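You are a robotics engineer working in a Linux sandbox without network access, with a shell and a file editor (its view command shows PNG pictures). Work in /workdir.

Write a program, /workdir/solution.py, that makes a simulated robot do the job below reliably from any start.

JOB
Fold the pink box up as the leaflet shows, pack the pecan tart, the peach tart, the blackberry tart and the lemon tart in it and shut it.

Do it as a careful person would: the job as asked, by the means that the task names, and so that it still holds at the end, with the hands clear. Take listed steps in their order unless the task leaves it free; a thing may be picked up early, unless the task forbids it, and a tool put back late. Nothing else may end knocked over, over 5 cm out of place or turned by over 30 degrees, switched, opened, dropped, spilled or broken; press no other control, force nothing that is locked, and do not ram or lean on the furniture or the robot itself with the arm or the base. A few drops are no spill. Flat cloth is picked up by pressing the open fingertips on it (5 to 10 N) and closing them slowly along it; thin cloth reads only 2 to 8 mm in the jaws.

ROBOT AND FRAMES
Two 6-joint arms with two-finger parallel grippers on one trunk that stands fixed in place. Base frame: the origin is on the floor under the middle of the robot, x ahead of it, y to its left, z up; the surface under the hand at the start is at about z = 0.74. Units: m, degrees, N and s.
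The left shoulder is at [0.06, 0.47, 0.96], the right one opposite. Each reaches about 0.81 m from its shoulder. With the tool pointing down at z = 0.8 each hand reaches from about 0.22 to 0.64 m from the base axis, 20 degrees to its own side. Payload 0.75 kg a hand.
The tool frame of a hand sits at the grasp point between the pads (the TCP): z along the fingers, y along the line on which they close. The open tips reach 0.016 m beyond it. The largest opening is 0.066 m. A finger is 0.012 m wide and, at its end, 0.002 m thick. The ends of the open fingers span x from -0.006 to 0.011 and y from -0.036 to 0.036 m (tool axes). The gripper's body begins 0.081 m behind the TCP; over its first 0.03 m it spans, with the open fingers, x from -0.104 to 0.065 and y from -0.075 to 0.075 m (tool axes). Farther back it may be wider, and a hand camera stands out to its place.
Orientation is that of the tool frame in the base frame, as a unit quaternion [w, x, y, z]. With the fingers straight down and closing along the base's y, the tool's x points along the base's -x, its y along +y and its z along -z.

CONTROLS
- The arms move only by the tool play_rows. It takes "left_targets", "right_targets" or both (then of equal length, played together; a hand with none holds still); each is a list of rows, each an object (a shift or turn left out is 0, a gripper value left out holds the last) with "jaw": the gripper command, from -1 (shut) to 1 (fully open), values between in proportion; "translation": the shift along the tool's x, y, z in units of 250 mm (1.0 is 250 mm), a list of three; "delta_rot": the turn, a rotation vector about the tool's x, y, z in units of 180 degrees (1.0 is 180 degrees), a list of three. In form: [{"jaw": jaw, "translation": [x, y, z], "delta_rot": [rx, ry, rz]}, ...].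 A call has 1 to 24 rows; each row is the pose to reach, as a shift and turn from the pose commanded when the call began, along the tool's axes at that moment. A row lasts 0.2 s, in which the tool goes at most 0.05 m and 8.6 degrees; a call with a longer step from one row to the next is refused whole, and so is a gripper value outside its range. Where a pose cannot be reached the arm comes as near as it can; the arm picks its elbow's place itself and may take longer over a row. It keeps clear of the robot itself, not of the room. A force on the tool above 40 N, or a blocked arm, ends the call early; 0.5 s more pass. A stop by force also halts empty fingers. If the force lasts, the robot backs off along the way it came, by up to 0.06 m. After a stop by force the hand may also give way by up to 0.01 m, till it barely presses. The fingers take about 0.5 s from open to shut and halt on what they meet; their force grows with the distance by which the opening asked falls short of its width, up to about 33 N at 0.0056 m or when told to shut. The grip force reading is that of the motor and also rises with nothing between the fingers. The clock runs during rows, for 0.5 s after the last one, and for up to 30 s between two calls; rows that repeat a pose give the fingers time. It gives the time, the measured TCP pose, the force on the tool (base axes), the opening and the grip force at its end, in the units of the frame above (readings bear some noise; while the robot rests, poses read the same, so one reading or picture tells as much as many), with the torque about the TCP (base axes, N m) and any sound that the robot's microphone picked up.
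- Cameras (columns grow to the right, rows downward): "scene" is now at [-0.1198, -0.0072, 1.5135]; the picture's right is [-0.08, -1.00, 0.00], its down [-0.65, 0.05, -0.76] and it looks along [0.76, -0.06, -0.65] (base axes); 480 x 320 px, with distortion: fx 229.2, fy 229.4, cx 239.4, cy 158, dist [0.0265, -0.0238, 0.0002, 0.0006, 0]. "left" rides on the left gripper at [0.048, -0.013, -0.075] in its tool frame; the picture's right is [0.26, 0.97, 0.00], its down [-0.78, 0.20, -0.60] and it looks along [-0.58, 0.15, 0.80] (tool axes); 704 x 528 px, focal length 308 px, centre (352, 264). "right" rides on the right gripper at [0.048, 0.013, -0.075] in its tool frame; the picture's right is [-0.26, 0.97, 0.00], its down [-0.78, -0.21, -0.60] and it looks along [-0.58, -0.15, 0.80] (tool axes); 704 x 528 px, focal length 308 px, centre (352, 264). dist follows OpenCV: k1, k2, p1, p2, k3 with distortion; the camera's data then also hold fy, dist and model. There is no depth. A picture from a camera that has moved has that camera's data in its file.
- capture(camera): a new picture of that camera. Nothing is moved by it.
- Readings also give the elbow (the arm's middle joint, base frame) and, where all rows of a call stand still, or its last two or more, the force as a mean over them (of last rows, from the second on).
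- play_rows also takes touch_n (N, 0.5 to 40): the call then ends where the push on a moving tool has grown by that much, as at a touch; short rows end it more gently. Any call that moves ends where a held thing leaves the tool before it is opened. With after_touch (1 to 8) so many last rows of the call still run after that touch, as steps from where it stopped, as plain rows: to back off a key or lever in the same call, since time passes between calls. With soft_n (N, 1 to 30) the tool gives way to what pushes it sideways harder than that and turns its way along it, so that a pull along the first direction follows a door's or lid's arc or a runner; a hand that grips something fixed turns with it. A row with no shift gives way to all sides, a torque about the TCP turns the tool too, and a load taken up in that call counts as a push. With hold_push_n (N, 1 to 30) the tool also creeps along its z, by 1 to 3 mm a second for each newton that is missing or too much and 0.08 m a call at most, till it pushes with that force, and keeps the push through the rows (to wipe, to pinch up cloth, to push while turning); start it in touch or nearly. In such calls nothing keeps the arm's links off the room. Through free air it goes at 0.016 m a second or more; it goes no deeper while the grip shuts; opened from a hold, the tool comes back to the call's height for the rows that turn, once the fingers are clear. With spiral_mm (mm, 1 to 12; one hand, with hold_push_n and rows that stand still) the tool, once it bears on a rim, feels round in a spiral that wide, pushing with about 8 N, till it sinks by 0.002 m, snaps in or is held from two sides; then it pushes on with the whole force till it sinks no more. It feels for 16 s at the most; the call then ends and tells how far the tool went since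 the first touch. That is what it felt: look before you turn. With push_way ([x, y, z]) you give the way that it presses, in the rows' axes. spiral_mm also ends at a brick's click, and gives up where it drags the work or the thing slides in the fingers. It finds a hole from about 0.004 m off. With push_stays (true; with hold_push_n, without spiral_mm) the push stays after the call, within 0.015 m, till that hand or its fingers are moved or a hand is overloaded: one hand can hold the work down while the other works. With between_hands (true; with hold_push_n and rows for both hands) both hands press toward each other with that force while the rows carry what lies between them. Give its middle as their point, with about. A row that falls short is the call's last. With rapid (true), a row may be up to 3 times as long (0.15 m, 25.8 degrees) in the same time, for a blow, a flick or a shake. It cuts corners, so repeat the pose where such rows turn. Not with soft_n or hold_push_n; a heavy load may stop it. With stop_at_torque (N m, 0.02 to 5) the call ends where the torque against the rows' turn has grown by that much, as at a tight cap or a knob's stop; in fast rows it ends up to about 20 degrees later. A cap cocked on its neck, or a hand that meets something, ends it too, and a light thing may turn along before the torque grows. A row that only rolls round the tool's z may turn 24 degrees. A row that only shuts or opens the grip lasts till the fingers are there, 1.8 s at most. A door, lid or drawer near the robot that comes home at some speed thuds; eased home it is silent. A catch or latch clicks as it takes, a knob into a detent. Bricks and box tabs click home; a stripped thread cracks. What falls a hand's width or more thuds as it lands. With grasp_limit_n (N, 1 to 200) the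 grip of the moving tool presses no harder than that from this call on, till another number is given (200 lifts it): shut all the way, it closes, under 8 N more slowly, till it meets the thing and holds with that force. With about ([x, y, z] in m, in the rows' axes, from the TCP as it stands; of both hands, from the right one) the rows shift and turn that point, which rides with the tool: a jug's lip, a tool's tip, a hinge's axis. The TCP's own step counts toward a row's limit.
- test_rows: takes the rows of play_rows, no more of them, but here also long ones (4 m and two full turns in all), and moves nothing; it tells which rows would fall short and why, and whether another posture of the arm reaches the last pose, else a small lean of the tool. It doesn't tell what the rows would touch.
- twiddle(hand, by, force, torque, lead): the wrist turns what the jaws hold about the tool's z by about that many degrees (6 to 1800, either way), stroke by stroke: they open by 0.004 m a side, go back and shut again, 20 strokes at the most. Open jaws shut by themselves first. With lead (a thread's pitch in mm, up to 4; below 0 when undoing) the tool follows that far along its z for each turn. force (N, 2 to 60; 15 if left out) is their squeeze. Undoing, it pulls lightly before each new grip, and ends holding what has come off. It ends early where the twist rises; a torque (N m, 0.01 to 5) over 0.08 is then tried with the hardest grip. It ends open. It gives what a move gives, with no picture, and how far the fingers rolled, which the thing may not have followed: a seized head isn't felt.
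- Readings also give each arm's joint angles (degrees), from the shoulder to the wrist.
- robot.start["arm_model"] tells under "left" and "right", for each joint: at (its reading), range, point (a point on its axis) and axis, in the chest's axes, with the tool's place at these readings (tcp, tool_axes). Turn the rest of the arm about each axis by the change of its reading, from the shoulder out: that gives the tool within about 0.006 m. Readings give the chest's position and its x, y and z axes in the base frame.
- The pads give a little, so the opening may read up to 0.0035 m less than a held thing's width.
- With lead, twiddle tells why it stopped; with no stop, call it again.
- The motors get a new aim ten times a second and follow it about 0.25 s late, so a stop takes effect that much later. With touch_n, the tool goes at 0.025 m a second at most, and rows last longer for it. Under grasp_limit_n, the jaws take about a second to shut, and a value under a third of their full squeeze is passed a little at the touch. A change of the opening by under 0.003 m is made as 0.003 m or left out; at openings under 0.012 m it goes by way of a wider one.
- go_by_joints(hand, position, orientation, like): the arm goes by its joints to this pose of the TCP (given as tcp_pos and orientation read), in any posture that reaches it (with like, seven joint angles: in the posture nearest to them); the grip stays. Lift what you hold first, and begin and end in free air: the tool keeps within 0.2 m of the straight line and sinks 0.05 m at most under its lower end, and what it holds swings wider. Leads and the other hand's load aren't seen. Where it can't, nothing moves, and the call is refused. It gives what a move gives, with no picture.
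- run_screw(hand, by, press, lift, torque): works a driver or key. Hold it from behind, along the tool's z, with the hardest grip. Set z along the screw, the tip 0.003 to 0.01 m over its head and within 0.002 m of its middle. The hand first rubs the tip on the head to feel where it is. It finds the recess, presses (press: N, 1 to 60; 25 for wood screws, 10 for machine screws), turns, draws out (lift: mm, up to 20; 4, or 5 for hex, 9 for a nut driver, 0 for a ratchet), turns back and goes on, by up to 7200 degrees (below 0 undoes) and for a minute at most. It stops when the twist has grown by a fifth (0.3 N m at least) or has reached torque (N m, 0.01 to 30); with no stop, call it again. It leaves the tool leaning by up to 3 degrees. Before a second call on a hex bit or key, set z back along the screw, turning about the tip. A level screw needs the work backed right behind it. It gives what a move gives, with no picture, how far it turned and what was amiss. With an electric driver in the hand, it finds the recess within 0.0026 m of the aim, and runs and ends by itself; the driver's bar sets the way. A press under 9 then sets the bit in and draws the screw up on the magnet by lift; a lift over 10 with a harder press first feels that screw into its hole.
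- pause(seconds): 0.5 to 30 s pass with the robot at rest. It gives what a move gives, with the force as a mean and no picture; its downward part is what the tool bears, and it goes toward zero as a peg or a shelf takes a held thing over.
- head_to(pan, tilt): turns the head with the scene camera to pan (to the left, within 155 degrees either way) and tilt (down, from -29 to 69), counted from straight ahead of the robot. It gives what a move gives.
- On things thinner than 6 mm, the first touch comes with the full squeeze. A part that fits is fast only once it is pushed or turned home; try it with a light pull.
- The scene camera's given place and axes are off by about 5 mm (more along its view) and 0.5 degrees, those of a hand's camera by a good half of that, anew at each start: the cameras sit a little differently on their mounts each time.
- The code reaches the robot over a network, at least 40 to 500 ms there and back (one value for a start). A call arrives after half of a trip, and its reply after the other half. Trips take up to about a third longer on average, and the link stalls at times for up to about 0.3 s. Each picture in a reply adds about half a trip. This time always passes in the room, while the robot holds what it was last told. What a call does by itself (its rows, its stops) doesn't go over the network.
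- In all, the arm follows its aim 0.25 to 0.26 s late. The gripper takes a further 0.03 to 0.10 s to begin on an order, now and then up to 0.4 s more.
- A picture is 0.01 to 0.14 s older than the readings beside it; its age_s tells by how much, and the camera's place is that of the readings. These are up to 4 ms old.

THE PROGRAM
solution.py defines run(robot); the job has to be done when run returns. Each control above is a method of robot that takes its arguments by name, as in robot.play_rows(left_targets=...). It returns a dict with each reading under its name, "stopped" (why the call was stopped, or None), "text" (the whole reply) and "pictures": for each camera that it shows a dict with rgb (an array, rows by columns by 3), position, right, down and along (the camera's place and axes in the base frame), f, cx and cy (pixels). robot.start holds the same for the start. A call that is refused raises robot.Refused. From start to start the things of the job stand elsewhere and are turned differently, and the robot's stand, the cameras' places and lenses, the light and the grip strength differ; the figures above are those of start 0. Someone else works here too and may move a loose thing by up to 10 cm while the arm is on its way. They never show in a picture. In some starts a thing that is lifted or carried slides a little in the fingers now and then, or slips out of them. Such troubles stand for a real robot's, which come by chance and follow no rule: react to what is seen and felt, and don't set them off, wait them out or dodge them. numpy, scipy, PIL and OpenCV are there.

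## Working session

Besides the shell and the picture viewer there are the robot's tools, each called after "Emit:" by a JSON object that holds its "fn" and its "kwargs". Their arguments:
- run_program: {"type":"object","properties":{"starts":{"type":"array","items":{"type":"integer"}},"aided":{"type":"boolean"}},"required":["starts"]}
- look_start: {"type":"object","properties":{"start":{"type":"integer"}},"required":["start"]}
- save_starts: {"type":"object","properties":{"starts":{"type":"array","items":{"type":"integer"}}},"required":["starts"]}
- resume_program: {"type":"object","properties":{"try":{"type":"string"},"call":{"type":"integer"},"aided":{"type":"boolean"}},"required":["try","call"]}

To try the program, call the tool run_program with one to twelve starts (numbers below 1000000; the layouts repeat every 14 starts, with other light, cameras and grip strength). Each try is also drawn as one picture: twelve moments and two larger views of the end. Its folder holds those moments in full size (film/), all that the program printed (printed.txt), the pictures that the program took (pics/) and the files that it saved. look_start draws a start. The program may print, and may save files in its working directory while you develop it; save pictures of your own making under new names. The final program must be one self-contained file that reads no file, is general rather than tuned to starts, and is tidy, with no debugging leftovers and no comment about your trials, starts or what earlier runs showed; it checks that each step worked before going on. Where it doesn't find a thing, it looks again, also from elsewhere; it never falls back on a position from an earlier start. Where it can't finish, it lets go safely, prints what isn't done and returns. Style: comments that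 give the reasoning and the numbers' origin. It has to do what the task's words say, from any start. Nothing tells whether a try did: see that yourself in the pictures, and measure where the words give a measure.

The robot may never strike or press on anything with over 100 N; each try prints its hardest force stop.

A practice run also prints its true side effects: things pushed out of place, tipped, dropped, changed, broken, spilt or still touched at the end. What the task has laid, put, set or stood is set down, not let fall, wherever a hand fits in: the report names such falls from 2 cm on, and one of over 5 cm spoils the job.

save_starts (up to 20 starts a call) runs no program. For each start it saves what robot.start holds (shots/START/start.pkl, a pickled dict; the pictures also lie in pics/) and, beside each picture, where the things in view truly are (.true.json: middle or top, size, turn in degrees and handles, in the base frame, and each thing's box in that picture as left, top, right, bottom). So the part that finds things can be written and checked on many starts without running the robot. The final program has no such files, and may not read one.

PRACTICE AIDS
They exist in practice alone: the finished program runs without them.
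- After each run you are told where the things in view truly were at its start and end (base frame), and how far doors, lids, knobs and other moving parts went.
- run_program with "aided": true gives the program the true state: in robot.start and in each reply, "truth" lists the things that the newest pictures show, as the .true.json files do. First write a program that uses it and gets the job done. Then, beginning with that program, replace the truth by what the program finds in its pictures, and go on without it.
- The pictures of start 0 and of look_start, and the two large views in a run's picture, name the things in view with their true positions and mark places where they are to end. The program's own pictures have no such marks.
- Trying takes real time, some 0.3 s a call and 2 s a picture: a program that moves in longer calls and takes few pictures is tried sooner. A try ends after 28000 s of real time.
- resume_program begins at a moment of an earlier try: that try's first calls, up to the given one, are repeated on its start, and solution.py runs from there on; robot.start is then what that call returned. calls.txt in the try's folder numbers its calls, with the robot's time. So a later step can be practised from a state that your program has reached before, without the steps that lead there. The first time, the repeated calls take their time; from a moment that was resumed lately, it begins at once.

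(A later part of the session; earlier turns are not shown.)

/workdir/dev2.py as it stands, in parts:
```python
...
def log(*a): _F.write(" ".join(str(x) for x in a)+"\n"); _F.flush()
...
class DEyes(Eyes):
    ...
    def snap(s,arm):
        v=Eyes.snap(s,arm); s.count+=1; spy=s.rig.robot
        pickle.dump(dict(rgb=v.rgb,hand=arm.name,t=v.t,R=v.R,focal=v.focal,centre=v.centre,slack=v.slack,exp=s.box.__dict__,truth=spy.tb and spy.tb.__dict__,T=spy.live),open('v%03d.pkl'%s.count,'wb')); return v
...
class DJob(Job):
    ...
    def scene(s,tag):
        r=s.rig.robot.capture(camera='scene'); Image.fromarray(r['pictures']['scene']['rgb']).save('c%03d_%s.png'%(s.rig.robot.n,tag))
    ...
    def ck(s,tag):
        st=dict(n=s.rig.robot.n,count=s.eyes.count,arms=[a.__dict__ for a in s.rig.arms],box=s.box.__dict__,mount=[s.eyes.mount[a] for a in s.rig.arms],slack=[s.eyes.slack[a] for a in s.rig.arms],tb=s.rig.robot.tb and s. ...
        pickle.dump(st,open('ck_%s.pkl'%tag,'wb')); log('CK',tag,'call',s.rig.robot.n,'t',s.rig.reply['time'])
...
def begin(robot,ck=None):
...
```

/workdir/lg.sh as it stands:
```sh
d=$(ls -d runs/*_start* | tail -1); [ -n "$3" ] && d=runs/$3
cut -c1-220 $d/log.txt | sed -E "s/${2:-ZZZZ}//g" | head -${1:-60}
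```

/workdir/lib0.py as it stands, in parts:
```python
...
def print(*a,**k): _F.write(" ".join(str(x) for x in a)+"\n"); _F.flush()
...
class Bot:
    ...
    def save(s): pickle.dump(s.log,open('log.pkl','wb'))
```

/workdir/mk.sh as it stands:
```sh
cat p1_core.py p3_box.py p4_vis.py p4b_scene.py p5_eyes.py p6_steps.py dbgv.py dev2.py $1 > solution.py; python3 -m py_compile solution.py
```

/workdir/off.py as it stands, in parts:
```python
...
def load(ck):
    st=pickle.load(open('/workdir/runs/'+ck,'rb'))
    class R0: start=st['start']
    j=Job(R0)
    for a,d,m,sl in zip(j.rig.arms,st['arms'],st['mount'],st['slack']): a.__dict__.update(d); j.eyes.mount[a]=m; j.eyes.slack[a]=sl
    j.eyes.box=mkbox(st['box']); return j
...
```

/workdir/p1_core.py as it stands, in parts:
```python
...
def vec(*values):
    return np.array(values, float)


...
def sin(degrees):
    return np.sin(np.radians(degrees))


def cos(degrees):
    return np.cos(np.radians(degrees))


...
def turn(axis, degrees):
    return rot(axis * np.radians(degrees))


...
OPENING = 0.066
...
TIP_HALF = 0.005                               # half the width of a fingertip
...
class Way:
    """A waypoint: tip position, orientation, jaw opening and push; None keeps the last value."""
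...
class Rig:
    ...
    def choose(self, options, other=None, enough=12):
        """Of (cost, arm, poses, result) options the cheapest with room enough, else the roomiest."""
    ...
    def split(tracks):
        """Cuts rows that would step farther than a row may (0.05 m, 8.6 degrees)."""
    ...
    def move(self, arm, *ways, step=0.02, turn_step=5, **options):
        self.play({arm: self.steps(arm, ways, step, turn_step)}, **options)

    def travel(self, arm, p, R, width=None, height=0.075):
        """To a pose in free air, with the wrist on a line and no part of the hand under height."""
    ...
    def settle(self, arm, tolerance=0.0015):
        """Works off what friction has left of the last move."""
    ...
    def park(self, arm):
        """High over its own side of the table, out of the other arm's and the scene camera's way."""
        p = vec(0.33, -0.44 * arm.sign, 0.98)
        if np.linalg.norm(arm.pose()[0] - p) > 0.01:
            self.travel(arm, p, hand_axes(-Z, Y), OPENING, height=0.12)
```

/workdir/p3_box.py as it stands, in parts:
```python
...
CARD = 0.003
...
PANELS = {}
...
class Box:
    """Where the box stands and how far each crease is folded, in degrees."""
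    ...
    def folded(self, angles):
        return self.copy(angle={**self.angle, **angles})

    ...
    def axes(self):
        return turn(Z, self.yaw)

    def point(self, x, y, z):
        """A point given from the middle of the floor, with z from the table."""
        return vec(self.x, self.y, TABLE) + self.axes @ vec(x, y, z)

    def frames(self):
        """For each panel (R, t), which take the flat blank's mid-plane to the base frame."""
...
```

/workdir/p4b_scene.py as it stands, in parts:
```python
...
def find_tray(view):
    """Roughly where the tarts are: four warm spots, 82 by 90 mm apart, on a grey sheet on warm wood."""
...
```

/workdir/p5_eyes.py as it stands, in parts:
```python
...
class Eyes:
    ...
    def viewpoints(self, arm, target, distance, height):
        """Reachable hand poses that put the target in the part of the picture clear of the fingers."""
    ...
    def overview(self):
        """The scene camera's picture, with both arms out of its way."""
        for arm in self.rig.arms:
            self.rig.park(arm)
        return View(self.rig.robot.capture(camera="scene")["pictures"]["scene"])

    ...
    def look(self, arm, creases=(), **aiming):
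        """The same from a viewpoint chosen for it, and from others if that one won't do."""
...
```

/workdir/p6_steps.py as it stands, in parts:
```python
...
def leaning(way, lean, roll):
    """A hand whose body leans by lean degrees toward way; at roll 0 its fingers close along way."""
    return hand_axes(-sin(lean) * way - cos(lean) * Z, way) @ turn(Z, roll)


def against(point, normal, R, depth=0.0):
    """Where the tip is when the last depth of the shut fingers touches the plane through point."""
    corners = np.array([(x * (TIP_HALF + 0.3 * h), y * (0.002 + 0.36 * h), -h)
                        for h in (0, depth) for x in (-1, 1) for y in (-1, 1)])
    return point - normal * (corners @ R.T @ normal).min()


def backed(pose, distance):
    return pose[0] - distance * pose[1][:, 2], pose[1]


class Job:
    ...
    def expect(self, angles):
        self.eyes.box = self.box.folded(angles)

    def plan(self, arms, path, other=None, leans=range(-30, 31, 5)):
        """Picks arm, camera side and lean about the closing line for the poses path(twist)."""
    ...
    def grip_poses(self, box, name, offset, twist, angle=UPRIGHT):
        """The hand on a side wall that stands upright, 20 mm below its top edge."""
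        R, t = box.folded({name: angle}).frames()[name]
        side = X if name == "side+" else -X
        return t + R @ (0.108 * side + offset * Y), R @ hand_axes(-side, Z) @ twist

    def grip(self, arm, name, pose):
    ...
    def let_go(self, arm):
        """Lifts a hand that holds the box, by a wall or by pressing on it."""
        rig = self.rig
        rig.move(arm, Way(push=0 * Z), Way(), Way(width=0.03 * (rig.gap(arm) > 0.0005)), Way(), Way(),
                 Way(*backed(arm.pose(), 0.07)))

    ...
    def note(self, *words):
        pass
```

View /workdir/dbg/a.png

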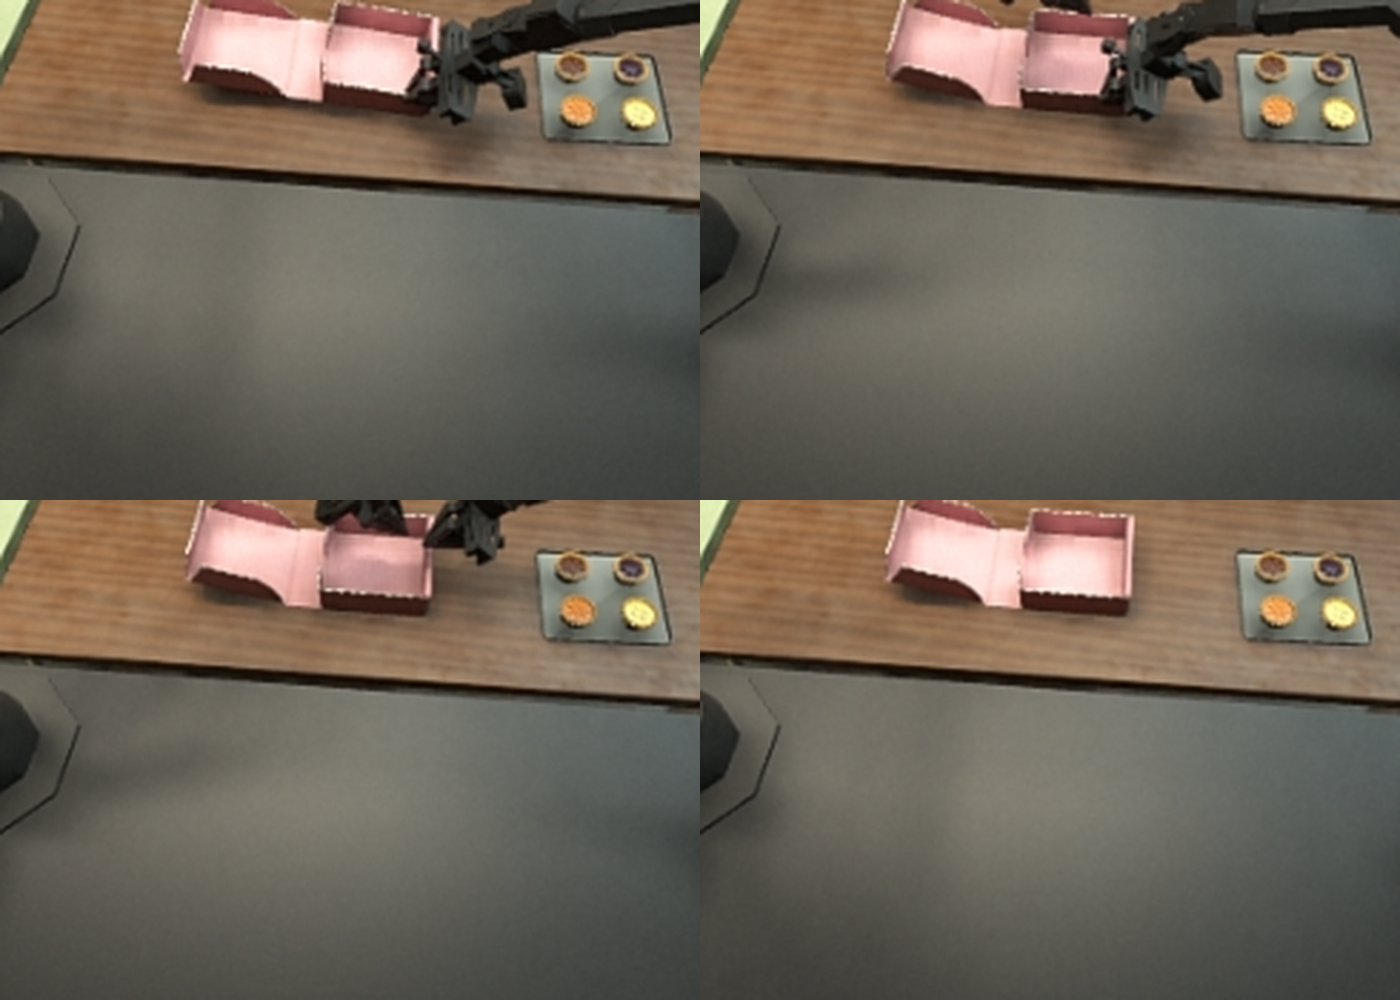

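```bash
cd /workdir
cat > e2.py <<'E'
def main(robot):
    j,done=begin(robot,'056_start8/ck_ready.pkl'); rig,eyes=j.rig,j.eyes; L,R=rig.arms
    box=j.box; back=box.axes@Y; across=box.axes@X
    pivot=box.point(0,0.0815,CARD/2)
    def tipped(pose,a):
        T=turn(across,-a); return pivot+T@(pose[0]-pivot),T@pose[1]
    opts=[]
    for flip,lean,offset in product((0,180),range(-40,41,5),(0.0,0.02,0.04)):
        pose=j.grip_poses(box,'side-',offset,turn(Z,flip)@turn(Y,lean),90)
        poses=[tipped(pose,a) for a in range(0,71,10)]
        if pose[1][:,0]@back>0: opts.append((0.3*abs(np.degrees(np.arcsin(pose[1][:,2]@back))-35)+100*offset,L,[backed(pose,0.06),*poses],(poses,lean,offset)))
    poses,lean,offset=rig.choose(opts); log('lean',lean,offset)
    j.grip(L,'side-',poses[0])
    for k in (2,4,6,7):
        rig.move(L,*[Way(*p,push=-4*Z) for p in poses[k-1:k+1]],turn_step=3); j.note('tip %d'%(10*k),L)
    rig.move(L,*[Way()]*10); j.scene('tip')
    for k in (4,2,0):
        rig.move(L,*[Way(*p) for p in poses[k:k+3][::-1]],turn_step=3); j.note('tip %d'%(10*k),L)
    j.let_go(L); j.expect({'back wall':36}); eyes.look(L,['back wall','lid']); j.note('after'); j.ck('tipped'); rig.park(L); j.scene('end'); j.note('end')
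E
sh mk.sh e2.py
```

```text
(no output)
```

Emit:
{"fn": "resume_program", "kwargs": {"try": "056_start8", "call": 483, "aided": true}}

```text
start 8: the program ran to its end; ended at 1061 s after 17 calls; force stops 0; side effects: none; picture: runs/057_start8/film.png
truly, at the start (base frame, m): pink box middle [0.445, 0.049, 0.741], turned 1.0 degrees; pecan tart middle [0.453, -0.267, 0.755], turned -179.0 degrees; pink box inside top [0.445, 0.051, 0.743], turned 1.0 degrees; peach tart middle [0.371, -0.269, 0.755], turned -142.0 degrees; blackberry tart middle [0.455, -0.357, 0.755], turned -105.0 degrees; lemon tart middle [0.373, -0.359, 0.755], turned -68.0 degrees; small baking sheet middle [0.413, -0.313, 0.744], turned -179.0 degrees; pink box left side middle [0.343, 0.048, 0.741], turned to -0.0 degrees (shut 90.0, open 0.0); pink box left front ear middle [0.344, -0.059, 0.741], turned to -0.0 degrees (shut 90.0, open 0.0); pink box left back ear middle [0.342, 0.155, 0.741], turned to 0.0 degrees (shut 90.0, open 0.0); pink box front wall middle [0.446, -0.058, 0.741], turned to -0.0 degrees (shut 90.0, open 0.0); pink box wall top middle [0.446, -0.087, 0.741], turned to -0.0 degrees (shut 90.0, open 0.0); pink box inner wall middle [0.446, -0.115, 0.741], turned to 0.0 degrees (shut 90.0, open 0.0); pink box back wall middle [0.444, 0.157, 0.741], turned to -0.0 degrees (shut 90.0, open 0.0); pink box left lid wing middle [0.351, 0.261, 0.741], turned to 0.0 degrees (shut 90.0, open 0.0); pink box right side middle [0.547, 0.05, 0.741], turned to -0.0 degrees (shut 90.0, open 0.0)
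truly, at the end (base frame, m): pink box middle [0.43, 0.04, 0.741], turned 1.0 degrees; pecan tart middle [0.453, -0.267, 0.755], turned -179.0 degrees; pink box inside top [0.43, 0.042, 0.743], turned 1.0 degrees; peach tart middle [0.371, -0.269, 0.755], turned -142.0 degrees; blackberry tart middle [0.455, -0.357, 0.755], turned -105.0 degrees; lemon tart middle [0.373, -0.359, 0.755], turned -68.0 degrees; pink box lid flap middle [0.426, 0.3, 0.844], turned to 87.8 degrees (shut 90.0, open 0.0); pink box left lid wing middle [0.356, 0.232, 0.813], turned to 91.8 degrees (shut 90.0, open 0.0); pink box lid middle [0.427, 0.238, 0.794], turned to -0.8 degrees (shut 90.0, open 0.0); small baking sheet middle [0.413, -0.313, 0.744], turned -179.0 degrees; pink box right lid wing middle [0.499, 0.234, 0.813], turned to 91.0 degrees (shut 90.0, open 0.0); pink box back wall middle [0.429, 0.145, 0.752], turned to 24.7 degrees (shut 90.0, open 0.0); pink box left back ear middle [0.381, 0.121, 0.767], turned to 82.7 degrees (shut 90.0, open 0.0); pink box right back ear middle [0.478, 0.122, 0.768], turned to 84.5 degrees (shut 90.0, open 0.0)
truly, parts that move: pink box left side turns from 90 (shut) to 0 (open) degrees: -0 at the start, -0 to 91.4 on the way, 89.4 at the end; pink box left front ear turns from 90 (shut) to 0 (open) degrees: -0 at the start, -0 to -0 on the way, -0 at the end; pink box left back ear turns from 90 (shut) to 0 (open) degrees: 0 at the start, 0 to 87.8 on the way, 82.7 at the end; pink box front wall turns from 90 (shut) to 0 (open) degrees: -0 at the start, -0 to 89.5 on the way, 89.5 at the end; pink box wall top turns from 90 (shut) to 0 (open) degrees: -0 at the start, -0 to 79.7 on the way, 79.7 at the end; pink box inner wall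 turns from 90 (shut) to 0 (open) degrees: 0 at the start, 0 to 99.4 on the way, 99.4 at the end; pink box back wall turns from 90 (shut) to 0 (open) degrees: -0 at the start, -0.5 to 67.5 on the way, 24.7 at the end; pink box left lid wing turns from 90 (shut) to 0 (open) degrees: 0 at the start, 0 to 156.5 on the way, 91.8 at the end
```

```bash
cd /workdir && sh lg.sh 70 ' (S[-+]|FE[-+]|FW|WT|IW|W[-+]|FL)=[0-9]+'; cat > sc.py <<'E'
import sys,glob
from PIL import Image
d=sorted(glob.glob('runs/*_start*'))[-1]
fs=sorted(glob.glob(d+'/c*.png'))
if len(sys.argv)>1: fs=[f for f in fs if any(k in f for k in sys.argv[1:])]
n=len(fs); c=min(n,3); W=Image.new('RGB',(c*480,((n+c-1)//c)*360))
for i,f in enumerate(fs):
    im=Image.open(f)
    im=im.crop((120,50,340,215)) if im.size[0]==480 else im.rotate(180)
    W.paste(im.resize((480,360),Image.LANCZOS),(i%c*480,i//c*360))
W.save('dbg/a.png'); print([f.split('/')[-1] for f in fs])
E
python3 sc.py
```

```text
lean 15 0.0
#486 grip L e[ 0.1  0.1 -1.7] F[ 3 -6  6] w2.0 (430.0 38.0 0.0) BE+=84 BE-=81
#487 tip 20 L e[-2.2  0.1 -1.3] F[ 6 -8  0] w2.0 (428.0 44.0 0.0) BE+=84 BE-=81 BW=16 TILT19 z0.77
#488 tip 40 L e[-3.8  0.9 -2.1] F[ 4 -6  0] w2.0 (427.0 58.0 -1.0) BE+=84 BE-=84 BW=36 TILT38 z0.793
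#489 tip 60 L e[-3.5  0.6 -2. ] F[ 4 -3 -1] w2.0 (427.0 79.0 -2.0) BE+=87 BE-=87 BW=57 TILT57 z0.81
#490 tip 70 L e[-3.3 -0.1 -1.3] F[ 0 -1  9] w2.0 (428.0 91.0 -2.0) BE+=88 BE-=88 BW=67 TILT67 z0.817
#493 tip 40 L e[-2.9  1.8 -3.9] F[-5  5  4] w2.0 (428.0 59.0 -1.0) BE+=84 BE-=85 BW=37 TILT37 z0.79
#494 tip 20 L e[-1.7  3.3 -4.4] F[-5  6  2] w2.0 (429.0 48.0 0.0) BE+=84 BE-=83 BW=26 TILT17 z0.766
#495 tip 0 L e[-0.9  1.5 -1.3] F[-7 12  5] w2.0 (430.0 41.0 1.0) BE+=84 BE-=83 BW=26
LOOK67  (429.8 42.2 0.9) BW=25 LID=-3 sup 210/219 sd 0.9 2.3 | true (430.0 40.0 1.0) BW=25
#498 after  (430.0 40.0 1.0) BE+=84 BE-=83 BW=25
CK tipped call 498 t 1057.1
#500 end  (430.0 40.0 1.0) BE+=84 BE-=83 BW=25
['c492_tip.png', 'c500_end.png']
```

View /workdir/dbg/a.png

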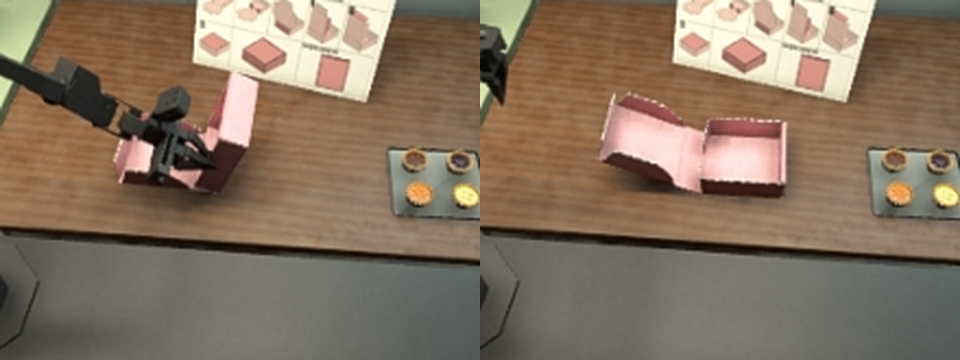

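```bash
cd /workdir
cat > e2.py <<'E'
def main(robot):
    j,done=begin(robot,'057_start8/ck_tipped.pkl'); rig,eyes=j.rig,j.eyes; L,R=rig.arms
    box=j.box; back=box.axes@Y; across=box.axes@X; bw=box.angle['back wall']
    rig.park(L)
    def horn(twist,span=0.019):
        Rm=leaning(-back,35,0); return box.point(0,-0.083,0.036)-span/2*Rm[:,1]+TIP_HALF*abs((Rm@twist)[2,0])*Z,Rm@twist
    tw=j.plan([R],lambda t:[backed(horn(t),0.06),horn(t)])[1]
    p,Rr=horn(tw); rig.travel(R,p+0.06*Z,Rr,0.03)
    rig.move(R,Way(p+0.004*Z),Way()); rig.settle(R); rig.move(R,Way(width=0.019),Way(),Way(p,push=-6*Z),Way()); j.note('horn',R)
    def corner(name,a,b):
        F,t=box.folded({'back wall':a,'lid':b}).frames()[name]; return t+F@vec(0,PANELS[name][1][:,1].max(),-CARD/2)
    def behind(Rm,name,a,b,depth):
        e=max(a+b*(name=='lid'),67); d=cos(e)*back+sin(e)*Z
        return against(corner(name,a,b)-depth*d,sin(e)*back-cos(e)*Z,Rm)
    A=[('lid',bw,b,0.022) for b in (-5,5,15,25,35,45,55,65,75)]
    B=[('lid',bw,75,d) for d in (0.05,0.08,0.11,0.13)]
    C=[('back wall',a,0,0.010) for a in (bw,35,45,55,65,75,85,90)]
    D=[('lid',90,b,0.1525-s) for s,b in ((0.003,44),(0.012,48),(0.03,56),(0.06,62),(0.09,66),(0.1,74),(0.1,82),(0.1,90))]
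    opts=[]
    for lean,roll in product((42,38,34),(90,270)):
        Rm=leaning(back,lean,roll); poses=[(behind(Rm,*s),Rm) for s in A+B+C+D]
        if Rm[2,0]>0: opts.append((42-lean,L,poses,Rm))
    Rm=rig.choose(opts)
    first=behind(Rm,*A[0]); rig.travel(L,first+0.03*back+0.03*Z,Rm,0); rig.move(L,Way(first+0.025*back))
    def go(st,push=0*Z,n=1):
        rig.move(L,*[Way(behind(Rm,*s),push=push) for s in st],*[Way()]*n,step=0.008); j.note(str(st[-1]),L)
    go(A[:5]); go(A[5:],n=6); j.scene('A'); go(B); go(C[:1],-1*back); j.scene('B'); go(C[1:4],-2*back); go(C[4:],-3*back); j.note('R',R); j.scene('C'); j.ck('C')
    go(D[:2],-2*back); go(D[2:4],-2*back-2*Z); j.scene('D1'); go(D[4:5],-2*back-2*Z);go(D[5:6],-2*back-4*Z); go(D[6:7],-2*back-4*Z); j.note('R',R); j.scene('D2'); j.ck('D')
    rig.move(R,Way(push=0*Z),Way(*backed(R.pose(),0.06))); j.note('R off',L)
    go(D[7:],-2*back-8*Z,3); j.scene('shut'); j.ck('shut')
    rig.move(L,Way(push=0*Z),Way(behind(Rm,*D[-1])+0.01*Z),Way()); j.note('lift10',L)
    rig.move(L,Way(behind(Rm,*D[-1])+0.12*Z),Way()); j.note('lift',L); rig.park(L); rig.park(R); j.scene('end'); j.note('end')
E
sh mk.sh e2.py
```

```text
(no output)
```

Emit:
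{"fn": "resume_program", "kwargs": {"try": "057_start8", "call": 498, "aided": true}}

```text
start 8: the program ran to its end; ended at 1120 s after 35 calls; force stops 0; side effects: none; picture: runs/058_start8/film.png
truly, at the start (base frame, m): pink box middle [0.445, 0.049, 0.741], turned 1.0 degrees; pecan tart middle [0.453, -0.267, 0.755], turned -179.0 degrees; pink box inside top [0.445, 0.051, 0.743], turned 1.0 degrees; peach tart middle [0.371, -0.269, 0.755], turned -142.0 degrees; blackberry tart middle [0.455, -0.357, 0.755], turned -105.0 degrees; lemon tart middle [0.373, -0.359, 0.755], turned -68.0 degrees; small baking sheet middle [0.413, -0.313, 0.744], turned -179.0 degrees; pink box left side middle [0.343, 0.048, 0.741], turned to -0.0 degrees (shut 90.0, open 0.0); pink box left front ear middle [0.344, -0.059, 0.741], turned to -0.0 degrees (shut 90.0, open 0.0); pink box left back ear middle [0.342, 0.155, 0.741], turned to 0.0 degrees (shut 90.0, open 0.0); pink box front wall middle [0.446, -0.058, 0.741], turned to -0.0 degrees (shut 90.0, open 0.0); pink box wall top middle [0.446, -0.087, 0.741], turned to -0.0 degrees (shut 90.0, open 0.0); pink box inner wall middle [0.446, -0.115, 0.741], turned to 0.0 degrees (shut 90.0, open 0.0); pink box back wall middle [0.444, 0.157, 0.741], turned to -0.0 degrees (shut 90.0, open 0.0); pink box left lid wing middle [0.351, 0.261, 0.741], turned to 0.0 degrees (shut 90.0, open 0.0); pink box right side middle [0.547, 0.05, 0.741], turned to -0.0 degrees (shut 90.0, open 0.0)
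truly, at the end (base frame, m): pink box middle [0.315, -0.024, 0.741], turned 31.0 degrees; pecan tart middle [0.453, -0.267, 0.755], turned -179.0 degrees; pink box inside top [0.314, -0.023, 0.743], turned 31.0 degrees; peach tart middle [0.371, -0.269, 0.755], turned -142.0 degrees; blackberry tart middle [0.455, -0.357, 0.755], turned -105.0 degrees; lemon tart middle [0.373, -0.359, 0.755], turned -68.0 degrees; small baking sheet middle [0.413, -0.313, 0.744], turned -179.0 degrees; pink box right lid wing middle [0.313, 0.117, 0.857], turned to 90.5 degrees (shut 90.0, open 0.0); pink box lid flap middle [0.242, 0.096, 0.93], turned to 83.7 degrees (shut 90.0, open 0.0); pink box lid middle [0.242, 0.095, 0.849], turned to 33.5 degrees (shut 90.0, open 0.0); pink box wall top middle [0.356, -0.091, 0.793], turned to 86.8 degrees (shut 90.0, open 0.0); pink box inner wall middle [0.354, -0.088, 0.768], turned to 92.4 degrees (shut 90.0, open 0.0); pink box right back ear middle [0.315, 0.07, 0.767], turned to 85.4 degrees (shut 90.0, open 0.0); pink box left lid wing middle [0.19, 0.043, 0.857], turned to 91.5 degrees (shut 90.0, open 0.0); pink box right front ear middle [0.397, -0.067, 0.767], turned to 89.6 degrees (shut 90.0, open 0.0); pink box back wall middle [0.263, 0.062, 0.758], turned to 41.2 degrees (shut 90.0, open 0.0)
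truly, parts that move: pink box left side turns from 90 (shut) to 0 (open) degrees: -0 at the start, -0 to 90.4 on the way, 89.1 at the end; pink box left front ear turns from 90 (shut) to 0 (open) degrees: -0 at the start, -0 to -0 on the way, -0 at the end; pink box left back ear turns from 90 (shut) to 0 (open) degrees: 0 at the start, 0 to 90.3 on the way, 86.4 at the end; pink box front wall turns from 90 (shut) to 0 (open) degrees: -0 at the start, -0 to 89.5 on the way, 89.5 at the end; pink box wall top turns from 90 (shut) to 0 (open) degrees: -0 at the start, -0 to 87.3 on the way, 86.8 at the end; pink box inner wall turns from 90 (shut) to 0 (open) degrees: 0 at the start, 0 to 99.4 on the way, 92.4 at the end; pink box back wall turns from 90 (shut) to 0 (open) degrees: -0 at the start, -0.3 to 90.5 on the way, 41.2 at the end; pink box left lid wing turns from 90 (shut) to 0 (open) degrees: 0 at the start, 0 to 91.8 on the way, 91.5 at the end
```

```bash
cd /workdir && sh lg.sh 70 ' (S[-+]|FE[-+]|FW|BE[-+])=[0-9]+'; python3 sc.py
```

```text
#503 horn R e[-2.9 -3.1 -7.2] F[2 2 5] w19.1 (430.0 36.0 1.0) WT=80 IW=99 BW=24 FL=88
#506 ('lid', np.float64(24.749739257113003), 35, 0.022) L e[ 5.9 10.   5.1] F[-1  6  0] w0.0 (433.0 31.0 0.0) WT=87 IW=92 LID=7 W+=91 W-=92 FL=88
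   STOP 507 stopped in row 5 (right hand): the held thing left the tool; the commanded pose is now the measured one
#508 ('lid', np.float64(24.749739257113003), 75, 0.022) L e[ 2.3  4.  -0.6] F[-5  4  2] w0.0 (432.0 37.0 1.0) WT=87 IW=92 BW=51 LID=3 W+=91 W-=92 FL=88 TILT19 z0.768
#510 ('lid', np.float64(24.749739257113003), 75, 0.13) L e[11.7 12.2  2.2] F[1 7 9] w0.0 (438.0 28.0 0.0) WT=87 IW=92 LID=75 W+=91 W-=92 FL=88
   STOP 511 stopped in row 5 (right hand): the held thing left the tool; the commanded pose is now the measured one
#512 ('back wall', np.float64(24.749739257113003), 0, 0.01) L e[ 2.7 -2.9  2.4] F[0 0 3] w0.0 (434.0 34.0 0.0) WT=87 IW=92 BW=24 LID=46 W-=92 TILT4 z0.747
#514 ('back wall', 55, 0, 0.01) L e[-0.8 -0.3 -0.3] F[ 0  2 -5] w0.0 (433.0 35.0 1.0) WT=87 IW=92 BW=27 LID=46 W-=92 TILT8 z0.753
#515 ('back wall', 90, 0, 0.01) L e[-5.8 -6.2  1.7] F[-4  4  4] w0.0 (432.0 36.0 1.0) WT=87 IW=92 BW=38 LID=38 W-=92 TILT18 z0.767
#515 R R e[ -1.3  -7.3 -10.9] F[ 4  1 -1] w17.9 (432.0 36.0 1.0) WT=87 IW=92 BW=38 LID=38 W-=92 TILT18 z0.767
CK C call 516 t 1094.8
#517 ('lid', 90, 48, 0.14049999999999999) L e[-2.  -1.2  1.7] F[ 1  2 -4] w0.0 (435.0 34.0 1.0) WT=87 IW=92 BW=34 LID=37 W-=92 TILT25 z0.777
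#518 ('lid', 90, 62, 0.0925) L e[10.6 14.8 -2.2] F[-6 12  5] w0.0 (447.0 17.0 0.0) WT=87 IW=92 BW=31 LID=34 W-=92 TILT34 z0.789
#520 ('lid', 90, 66, 0.0625) L e[-5.  -1.8 -1.4] F[-6  6  2] w0.0 (431.0 19.0 1.0) WT=87 IW=93 BW=40 LID=40 W-=92 TILT59 z0.826
#521 ('lid', 90, 74, 0.05249999999999999) L e[ 0.2  4.8 -2.9] F[-4  8  5] w0.0 (435.0 17.0 0.0) WT=87 IW=93 BW=56 LID=40 W-=92 TILT58 z0.826
#522 ('lid', 90, 82, 0.05249999999999999) L e[ 2.6  6.6 -1.4] F[-4  9  6] w0.0 (438.0 15.0 0.0) WT=86 IW=93 BW=69 LID=37 W-=92 TILT55 z0.821
#522 R R e[  2.7 -15.1 -13.3] F[ 0 -5 -4] w18.7 (438.0 15.0 0.0) WT=86 IW=93 BW=69 LID=37 W-=92 TILT55 z0.821
CK D call 523 t 1103.2
#524 R off L e[ 4.1  7.3 -1.2] F[-4  9  6] w0.0 (444.0 -7.0 2.0) WT=86 IW=93 BW=90 LID=35 W-=92 FL=87 TILT32 z0.845
#525 ('lid', 90, 90, 0.05249999999999999) L e[  8.1  15.2 -10.1] F[-5 12  6] w0.0 (448.0 -10.0 2.0) WT=86 IW=93 BW=90 LID=35 FL=84 TILT24 z0.832
CK shut call 526 t 1106.4
#527 lift10 L e[10.7  8.7  5.4] F[ 2  2 -2] w0.0 (446.0 -5.0 0.0) WT=86 IW=93 BW=90 LID=35 W-=92 FL=84 TILT32 z0.847
#528 lift L e[-5.   2.1  0.1] F[ 2 -1 -5] w0.0 (434.0 -2.0 6.0) WT=86 IW=93 BW=57 LID=36 W+=91 W-=92 TILT60 z0.889
#533 end  (315.0 -24.0 31.0) WT=87 IW=92 LID=34 W+=90 W-=92 FL=84
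['c509_A.png', 'c513_B.png', 'c516_C.png', 'c519_D1.png', 'c523_D2.png', 'c526_shut.png', 'c533_end.png']
```

View /workdir/dbg/a.png

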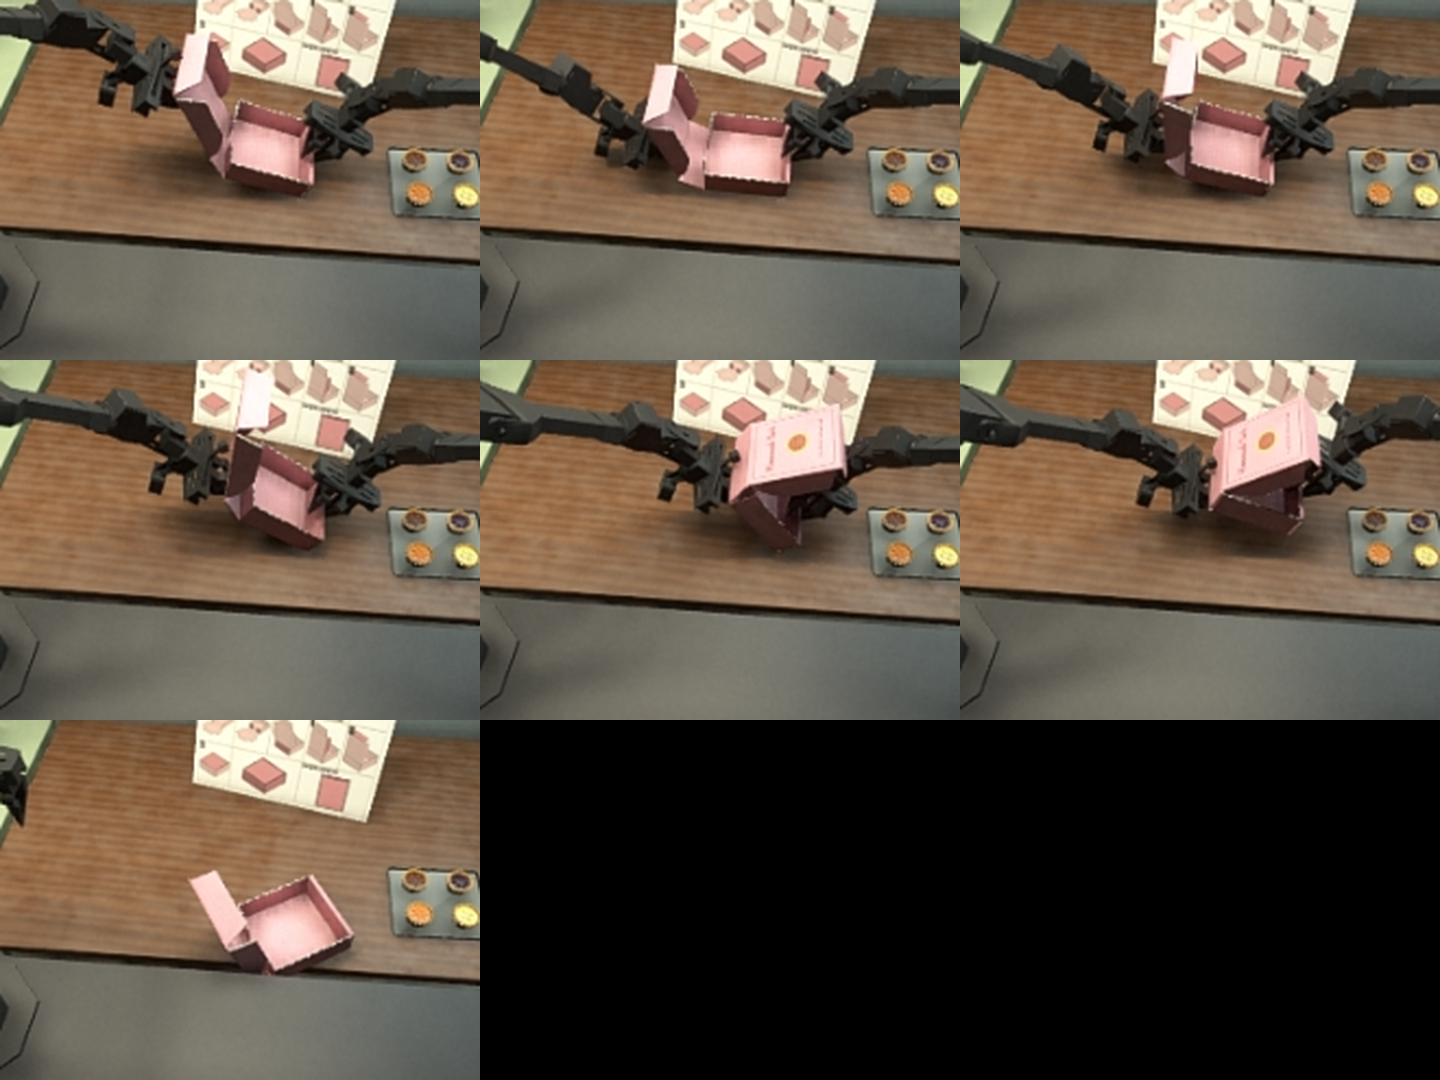

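```bash
cd /workdir
python3 - <<'E'
import json,glob,numpy as np
for s in range(14):
    fs=glob.glob('shots/%d/pics/*scene*.true.json'%s)
    if not fs: print(s,'none'); continue
    T=json.load(open(fs[0])); T=T if isinstance(T,list) else T.get('things',T)
    o=[]
    for t in T:
        if 'tart' in t['name'] and 'goal' not in t['name']: c=t['centre']; o.append('%s(%.2f,%.2f r%.2f)'%(t['name'][:4],c[0],c[1],np.hypot(c[0]-.06,c[1]+.47)))
        elif 'pink' not in t['name']: o.append('%s %s yaw %s'%(t['name'][-6:],t.get('centre'),t.get('yaw')))
    print(s,' '.join(o))
print([t for t in T if 'pink' not in t['name']])
E
ls shots | wc -l
```

```text
0 peca(0.45,-0.36 r0.40) peac(0.48,-0.29 r0.46) blac(0.36,-0.33 r0.34) lemo(0.40,-0.25 r0.40)  sheet [0.421, -0.307, 0.744] yaw 66.0
1 peca(0.65,-0.21 r0.64) peac(0.58,-0.26 r0.56) blac(0.70,-0.29 r0.66) lemo(0.63,-0.34 r0.59)
2 peca(0.36,-0.35 r0.32) peac(0.44,-0.36 r0.40) blac(0.36,-0.26 r0.37) lemo(0.45,-0.27 r0.44)  sheet [0.405, -0.31, 0.744] yaw -2.0
3 peca(0.51,-0.23 r0.51) peac(0.51,-0.32 r0.48) blac(0.60,-0.23 r0.59) lemo(0.60,-0.31 r0.57)  sheet [0.558, -0.274, 0.744] yaw -88.0
4 peca(0.59,-0.27 r0.56) peac(0.51,-0.25 r0.50) blac(0.57,-0.36 r0.52) lemo(0.49,-0.34 r0.45)  sheet [0.537, -0.304, 0.744] yaw 166.0
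5 peca(0.46,-0.38 r0.41) peac(0.52,-0.33 r0.48) blac(0.40,-0.31 r0.37) lemo(0.46,-0.26 r0.45)  sheet [0.459, -0.32, 0.744] yaw 41.0
6 peca(0.44,-0.36 r0.40) peac(0.42,-0.28 r0.41) blac(0.36,-0.38 r0.31) lemo(0.34,-0.30 r0.33)  sheet [0.391, -0.33, 0.744] yaw 104.0
7 peca(0.34,-0.34 r0.31) peac(0.43,-0.35 r0.38) blac(0.36,-0.25 r0.37) lemo(0.44,-0.26 r0.43)  sheet [0.392, -0.302, 0.744] yaw -8.0
8 peca(0.45,-0.27 r0.44) peac(0.37,-0.27 r0.37) blac(0.46,-0.36 r0.41) lemo(0.37,-0.36 r0.33)  sheet [0.413, -0.313, 0.744] yaw -179.0
9 peca(0.40,-0.24 r0.41) peac(0.39,-0.32 r0.36) blac(0.49,-0.26 r0.48) lemo(0.48,-0.34 r0.44)  sheet [0.438, -0.291, 0.744] yaw -99.0
10 peca(0.50,-0.23 r0.50) peac(0.43,-0.27 r0.42) blac(0.54,-0.31 r0.51) lemo(0.47,-0.35 r0.43)  sheet [0.485, -0.293, 0.744] yaw -151.0
11 peca(0.54,-0.35 r0.50) peac(0.60,-0.29 r0.57) blac(0.47,-0.29 r0.45) lemo(0.53,-0.23 r0.53)  sheet [0.536, -0.29, 0.744] yaw 49.0
12 peca(0.55,-0.26 r0.53) peac(0.51,-0.33 r0.47) blac(0.63,-0.29 r0.59) lemo(0.59,-0.37 r0.54)  sheet [0.569, -0.313, 0.744] yaw -116.0
13 peca(0.44,-0.22 r0.46) peac(0.38,-0.28 r0.38) blac(0.50,-0.29 r0.48) lemo(0.44,-0.34 r0.40)  sheet [0.441, -0.282, 0.744] yaw -139.0
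[{'name': 'pecan tart', 'centre': [0.443, -0.221, 0.755], 'size': [0.051, 0.051, 0.022], 'yaw': -139.0, 'tilt': 0, 'foot_top_z': [0.744, 0.766], 'box': [277, 176, 292, 189]}, {'name': 'peach tart', 'centre': [0.381, -0.275, 0.755], 'size': [0.051, 0.051, 0.022], 'yaw': -102.0, 'tilt': 0, 'foot_top_z': [0.744, 0.766], 'box': [296, 189, 311, 203]}, {'name': 'blackberry tart', 'centre': [0.501, -0.29, 0.755], 'size': [0.051, 0.051, 0.022], 'yaw': -65.0, 'tilt': 0, 'foot_top_z': [0.744, 0.766], 'box': [292, 164, 306, 176]}, {'name': 'lemon tart', 'centre': [0.439, -0.343, 0.755], 'size': [0.051, 0.051, 0.022], 'yaw': -28.0, 'tilt': 0, 'foot_top_z': [0.744, 0.766], 'box': [310, 175, 325, 188]}, {'name': 'small baking sheet', 'centre': [0.441, -0.282, 0.744], 'size': [0.17, 0.19, 0.009], 'yaw': -139.0, 'tilt': 0, 'foot_top_z': [0.74, 0.749], 'box': [267, 160, 333, 214]}]
14
```

View /workdir/start0/pics/000_right.png

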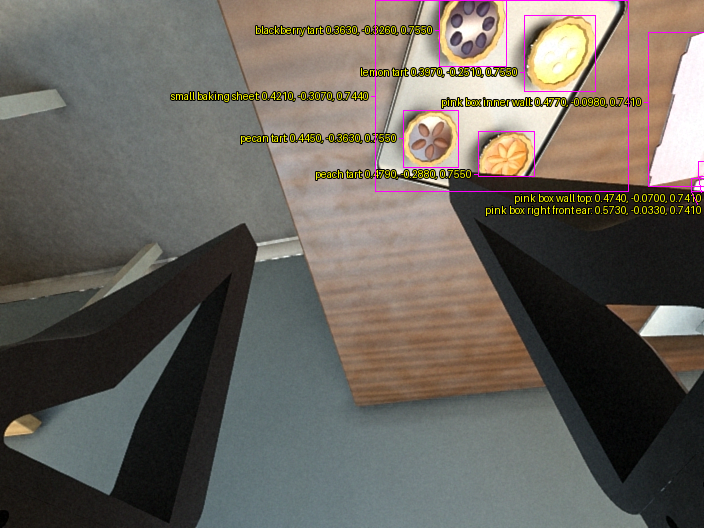

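```bash
cd /workdir && cat > e3.py <<'E'
def main(robot):
    j,done=begin(robot); rig,eyes=j.rig,j.eyes; L,R=rig.arms
    view=eyes.overview()
    pickle.dump(dict(pic=rig.robot._r.capture(camera='scene')['pictures']['scene'],T=rig.robot.live),open('scene.pkl','wb'))
    spots,score=find_tray(view); log(score,spots.mean(0))
    rig.far_limit=lambda pts:0.8-pts[:,0]
    eyes.box=Box(0.4,0.1,0)
    mid=spots.mean(0)
    for k,(tgt,dist) in enumerate(((mid,0.22),(spots[0],0.16),(spots[2],0.16))):
        poses=eyes.viewpoints(R,tgt+0.02*Z,dist,0.05)
        pose=poses[0] if k<2 else poses[-1]
        rig.travel(R,*pose,OPENING,0.05); eyes.snap(R)
E
sh mk.sh e3.py
```

```text
(no output)
```

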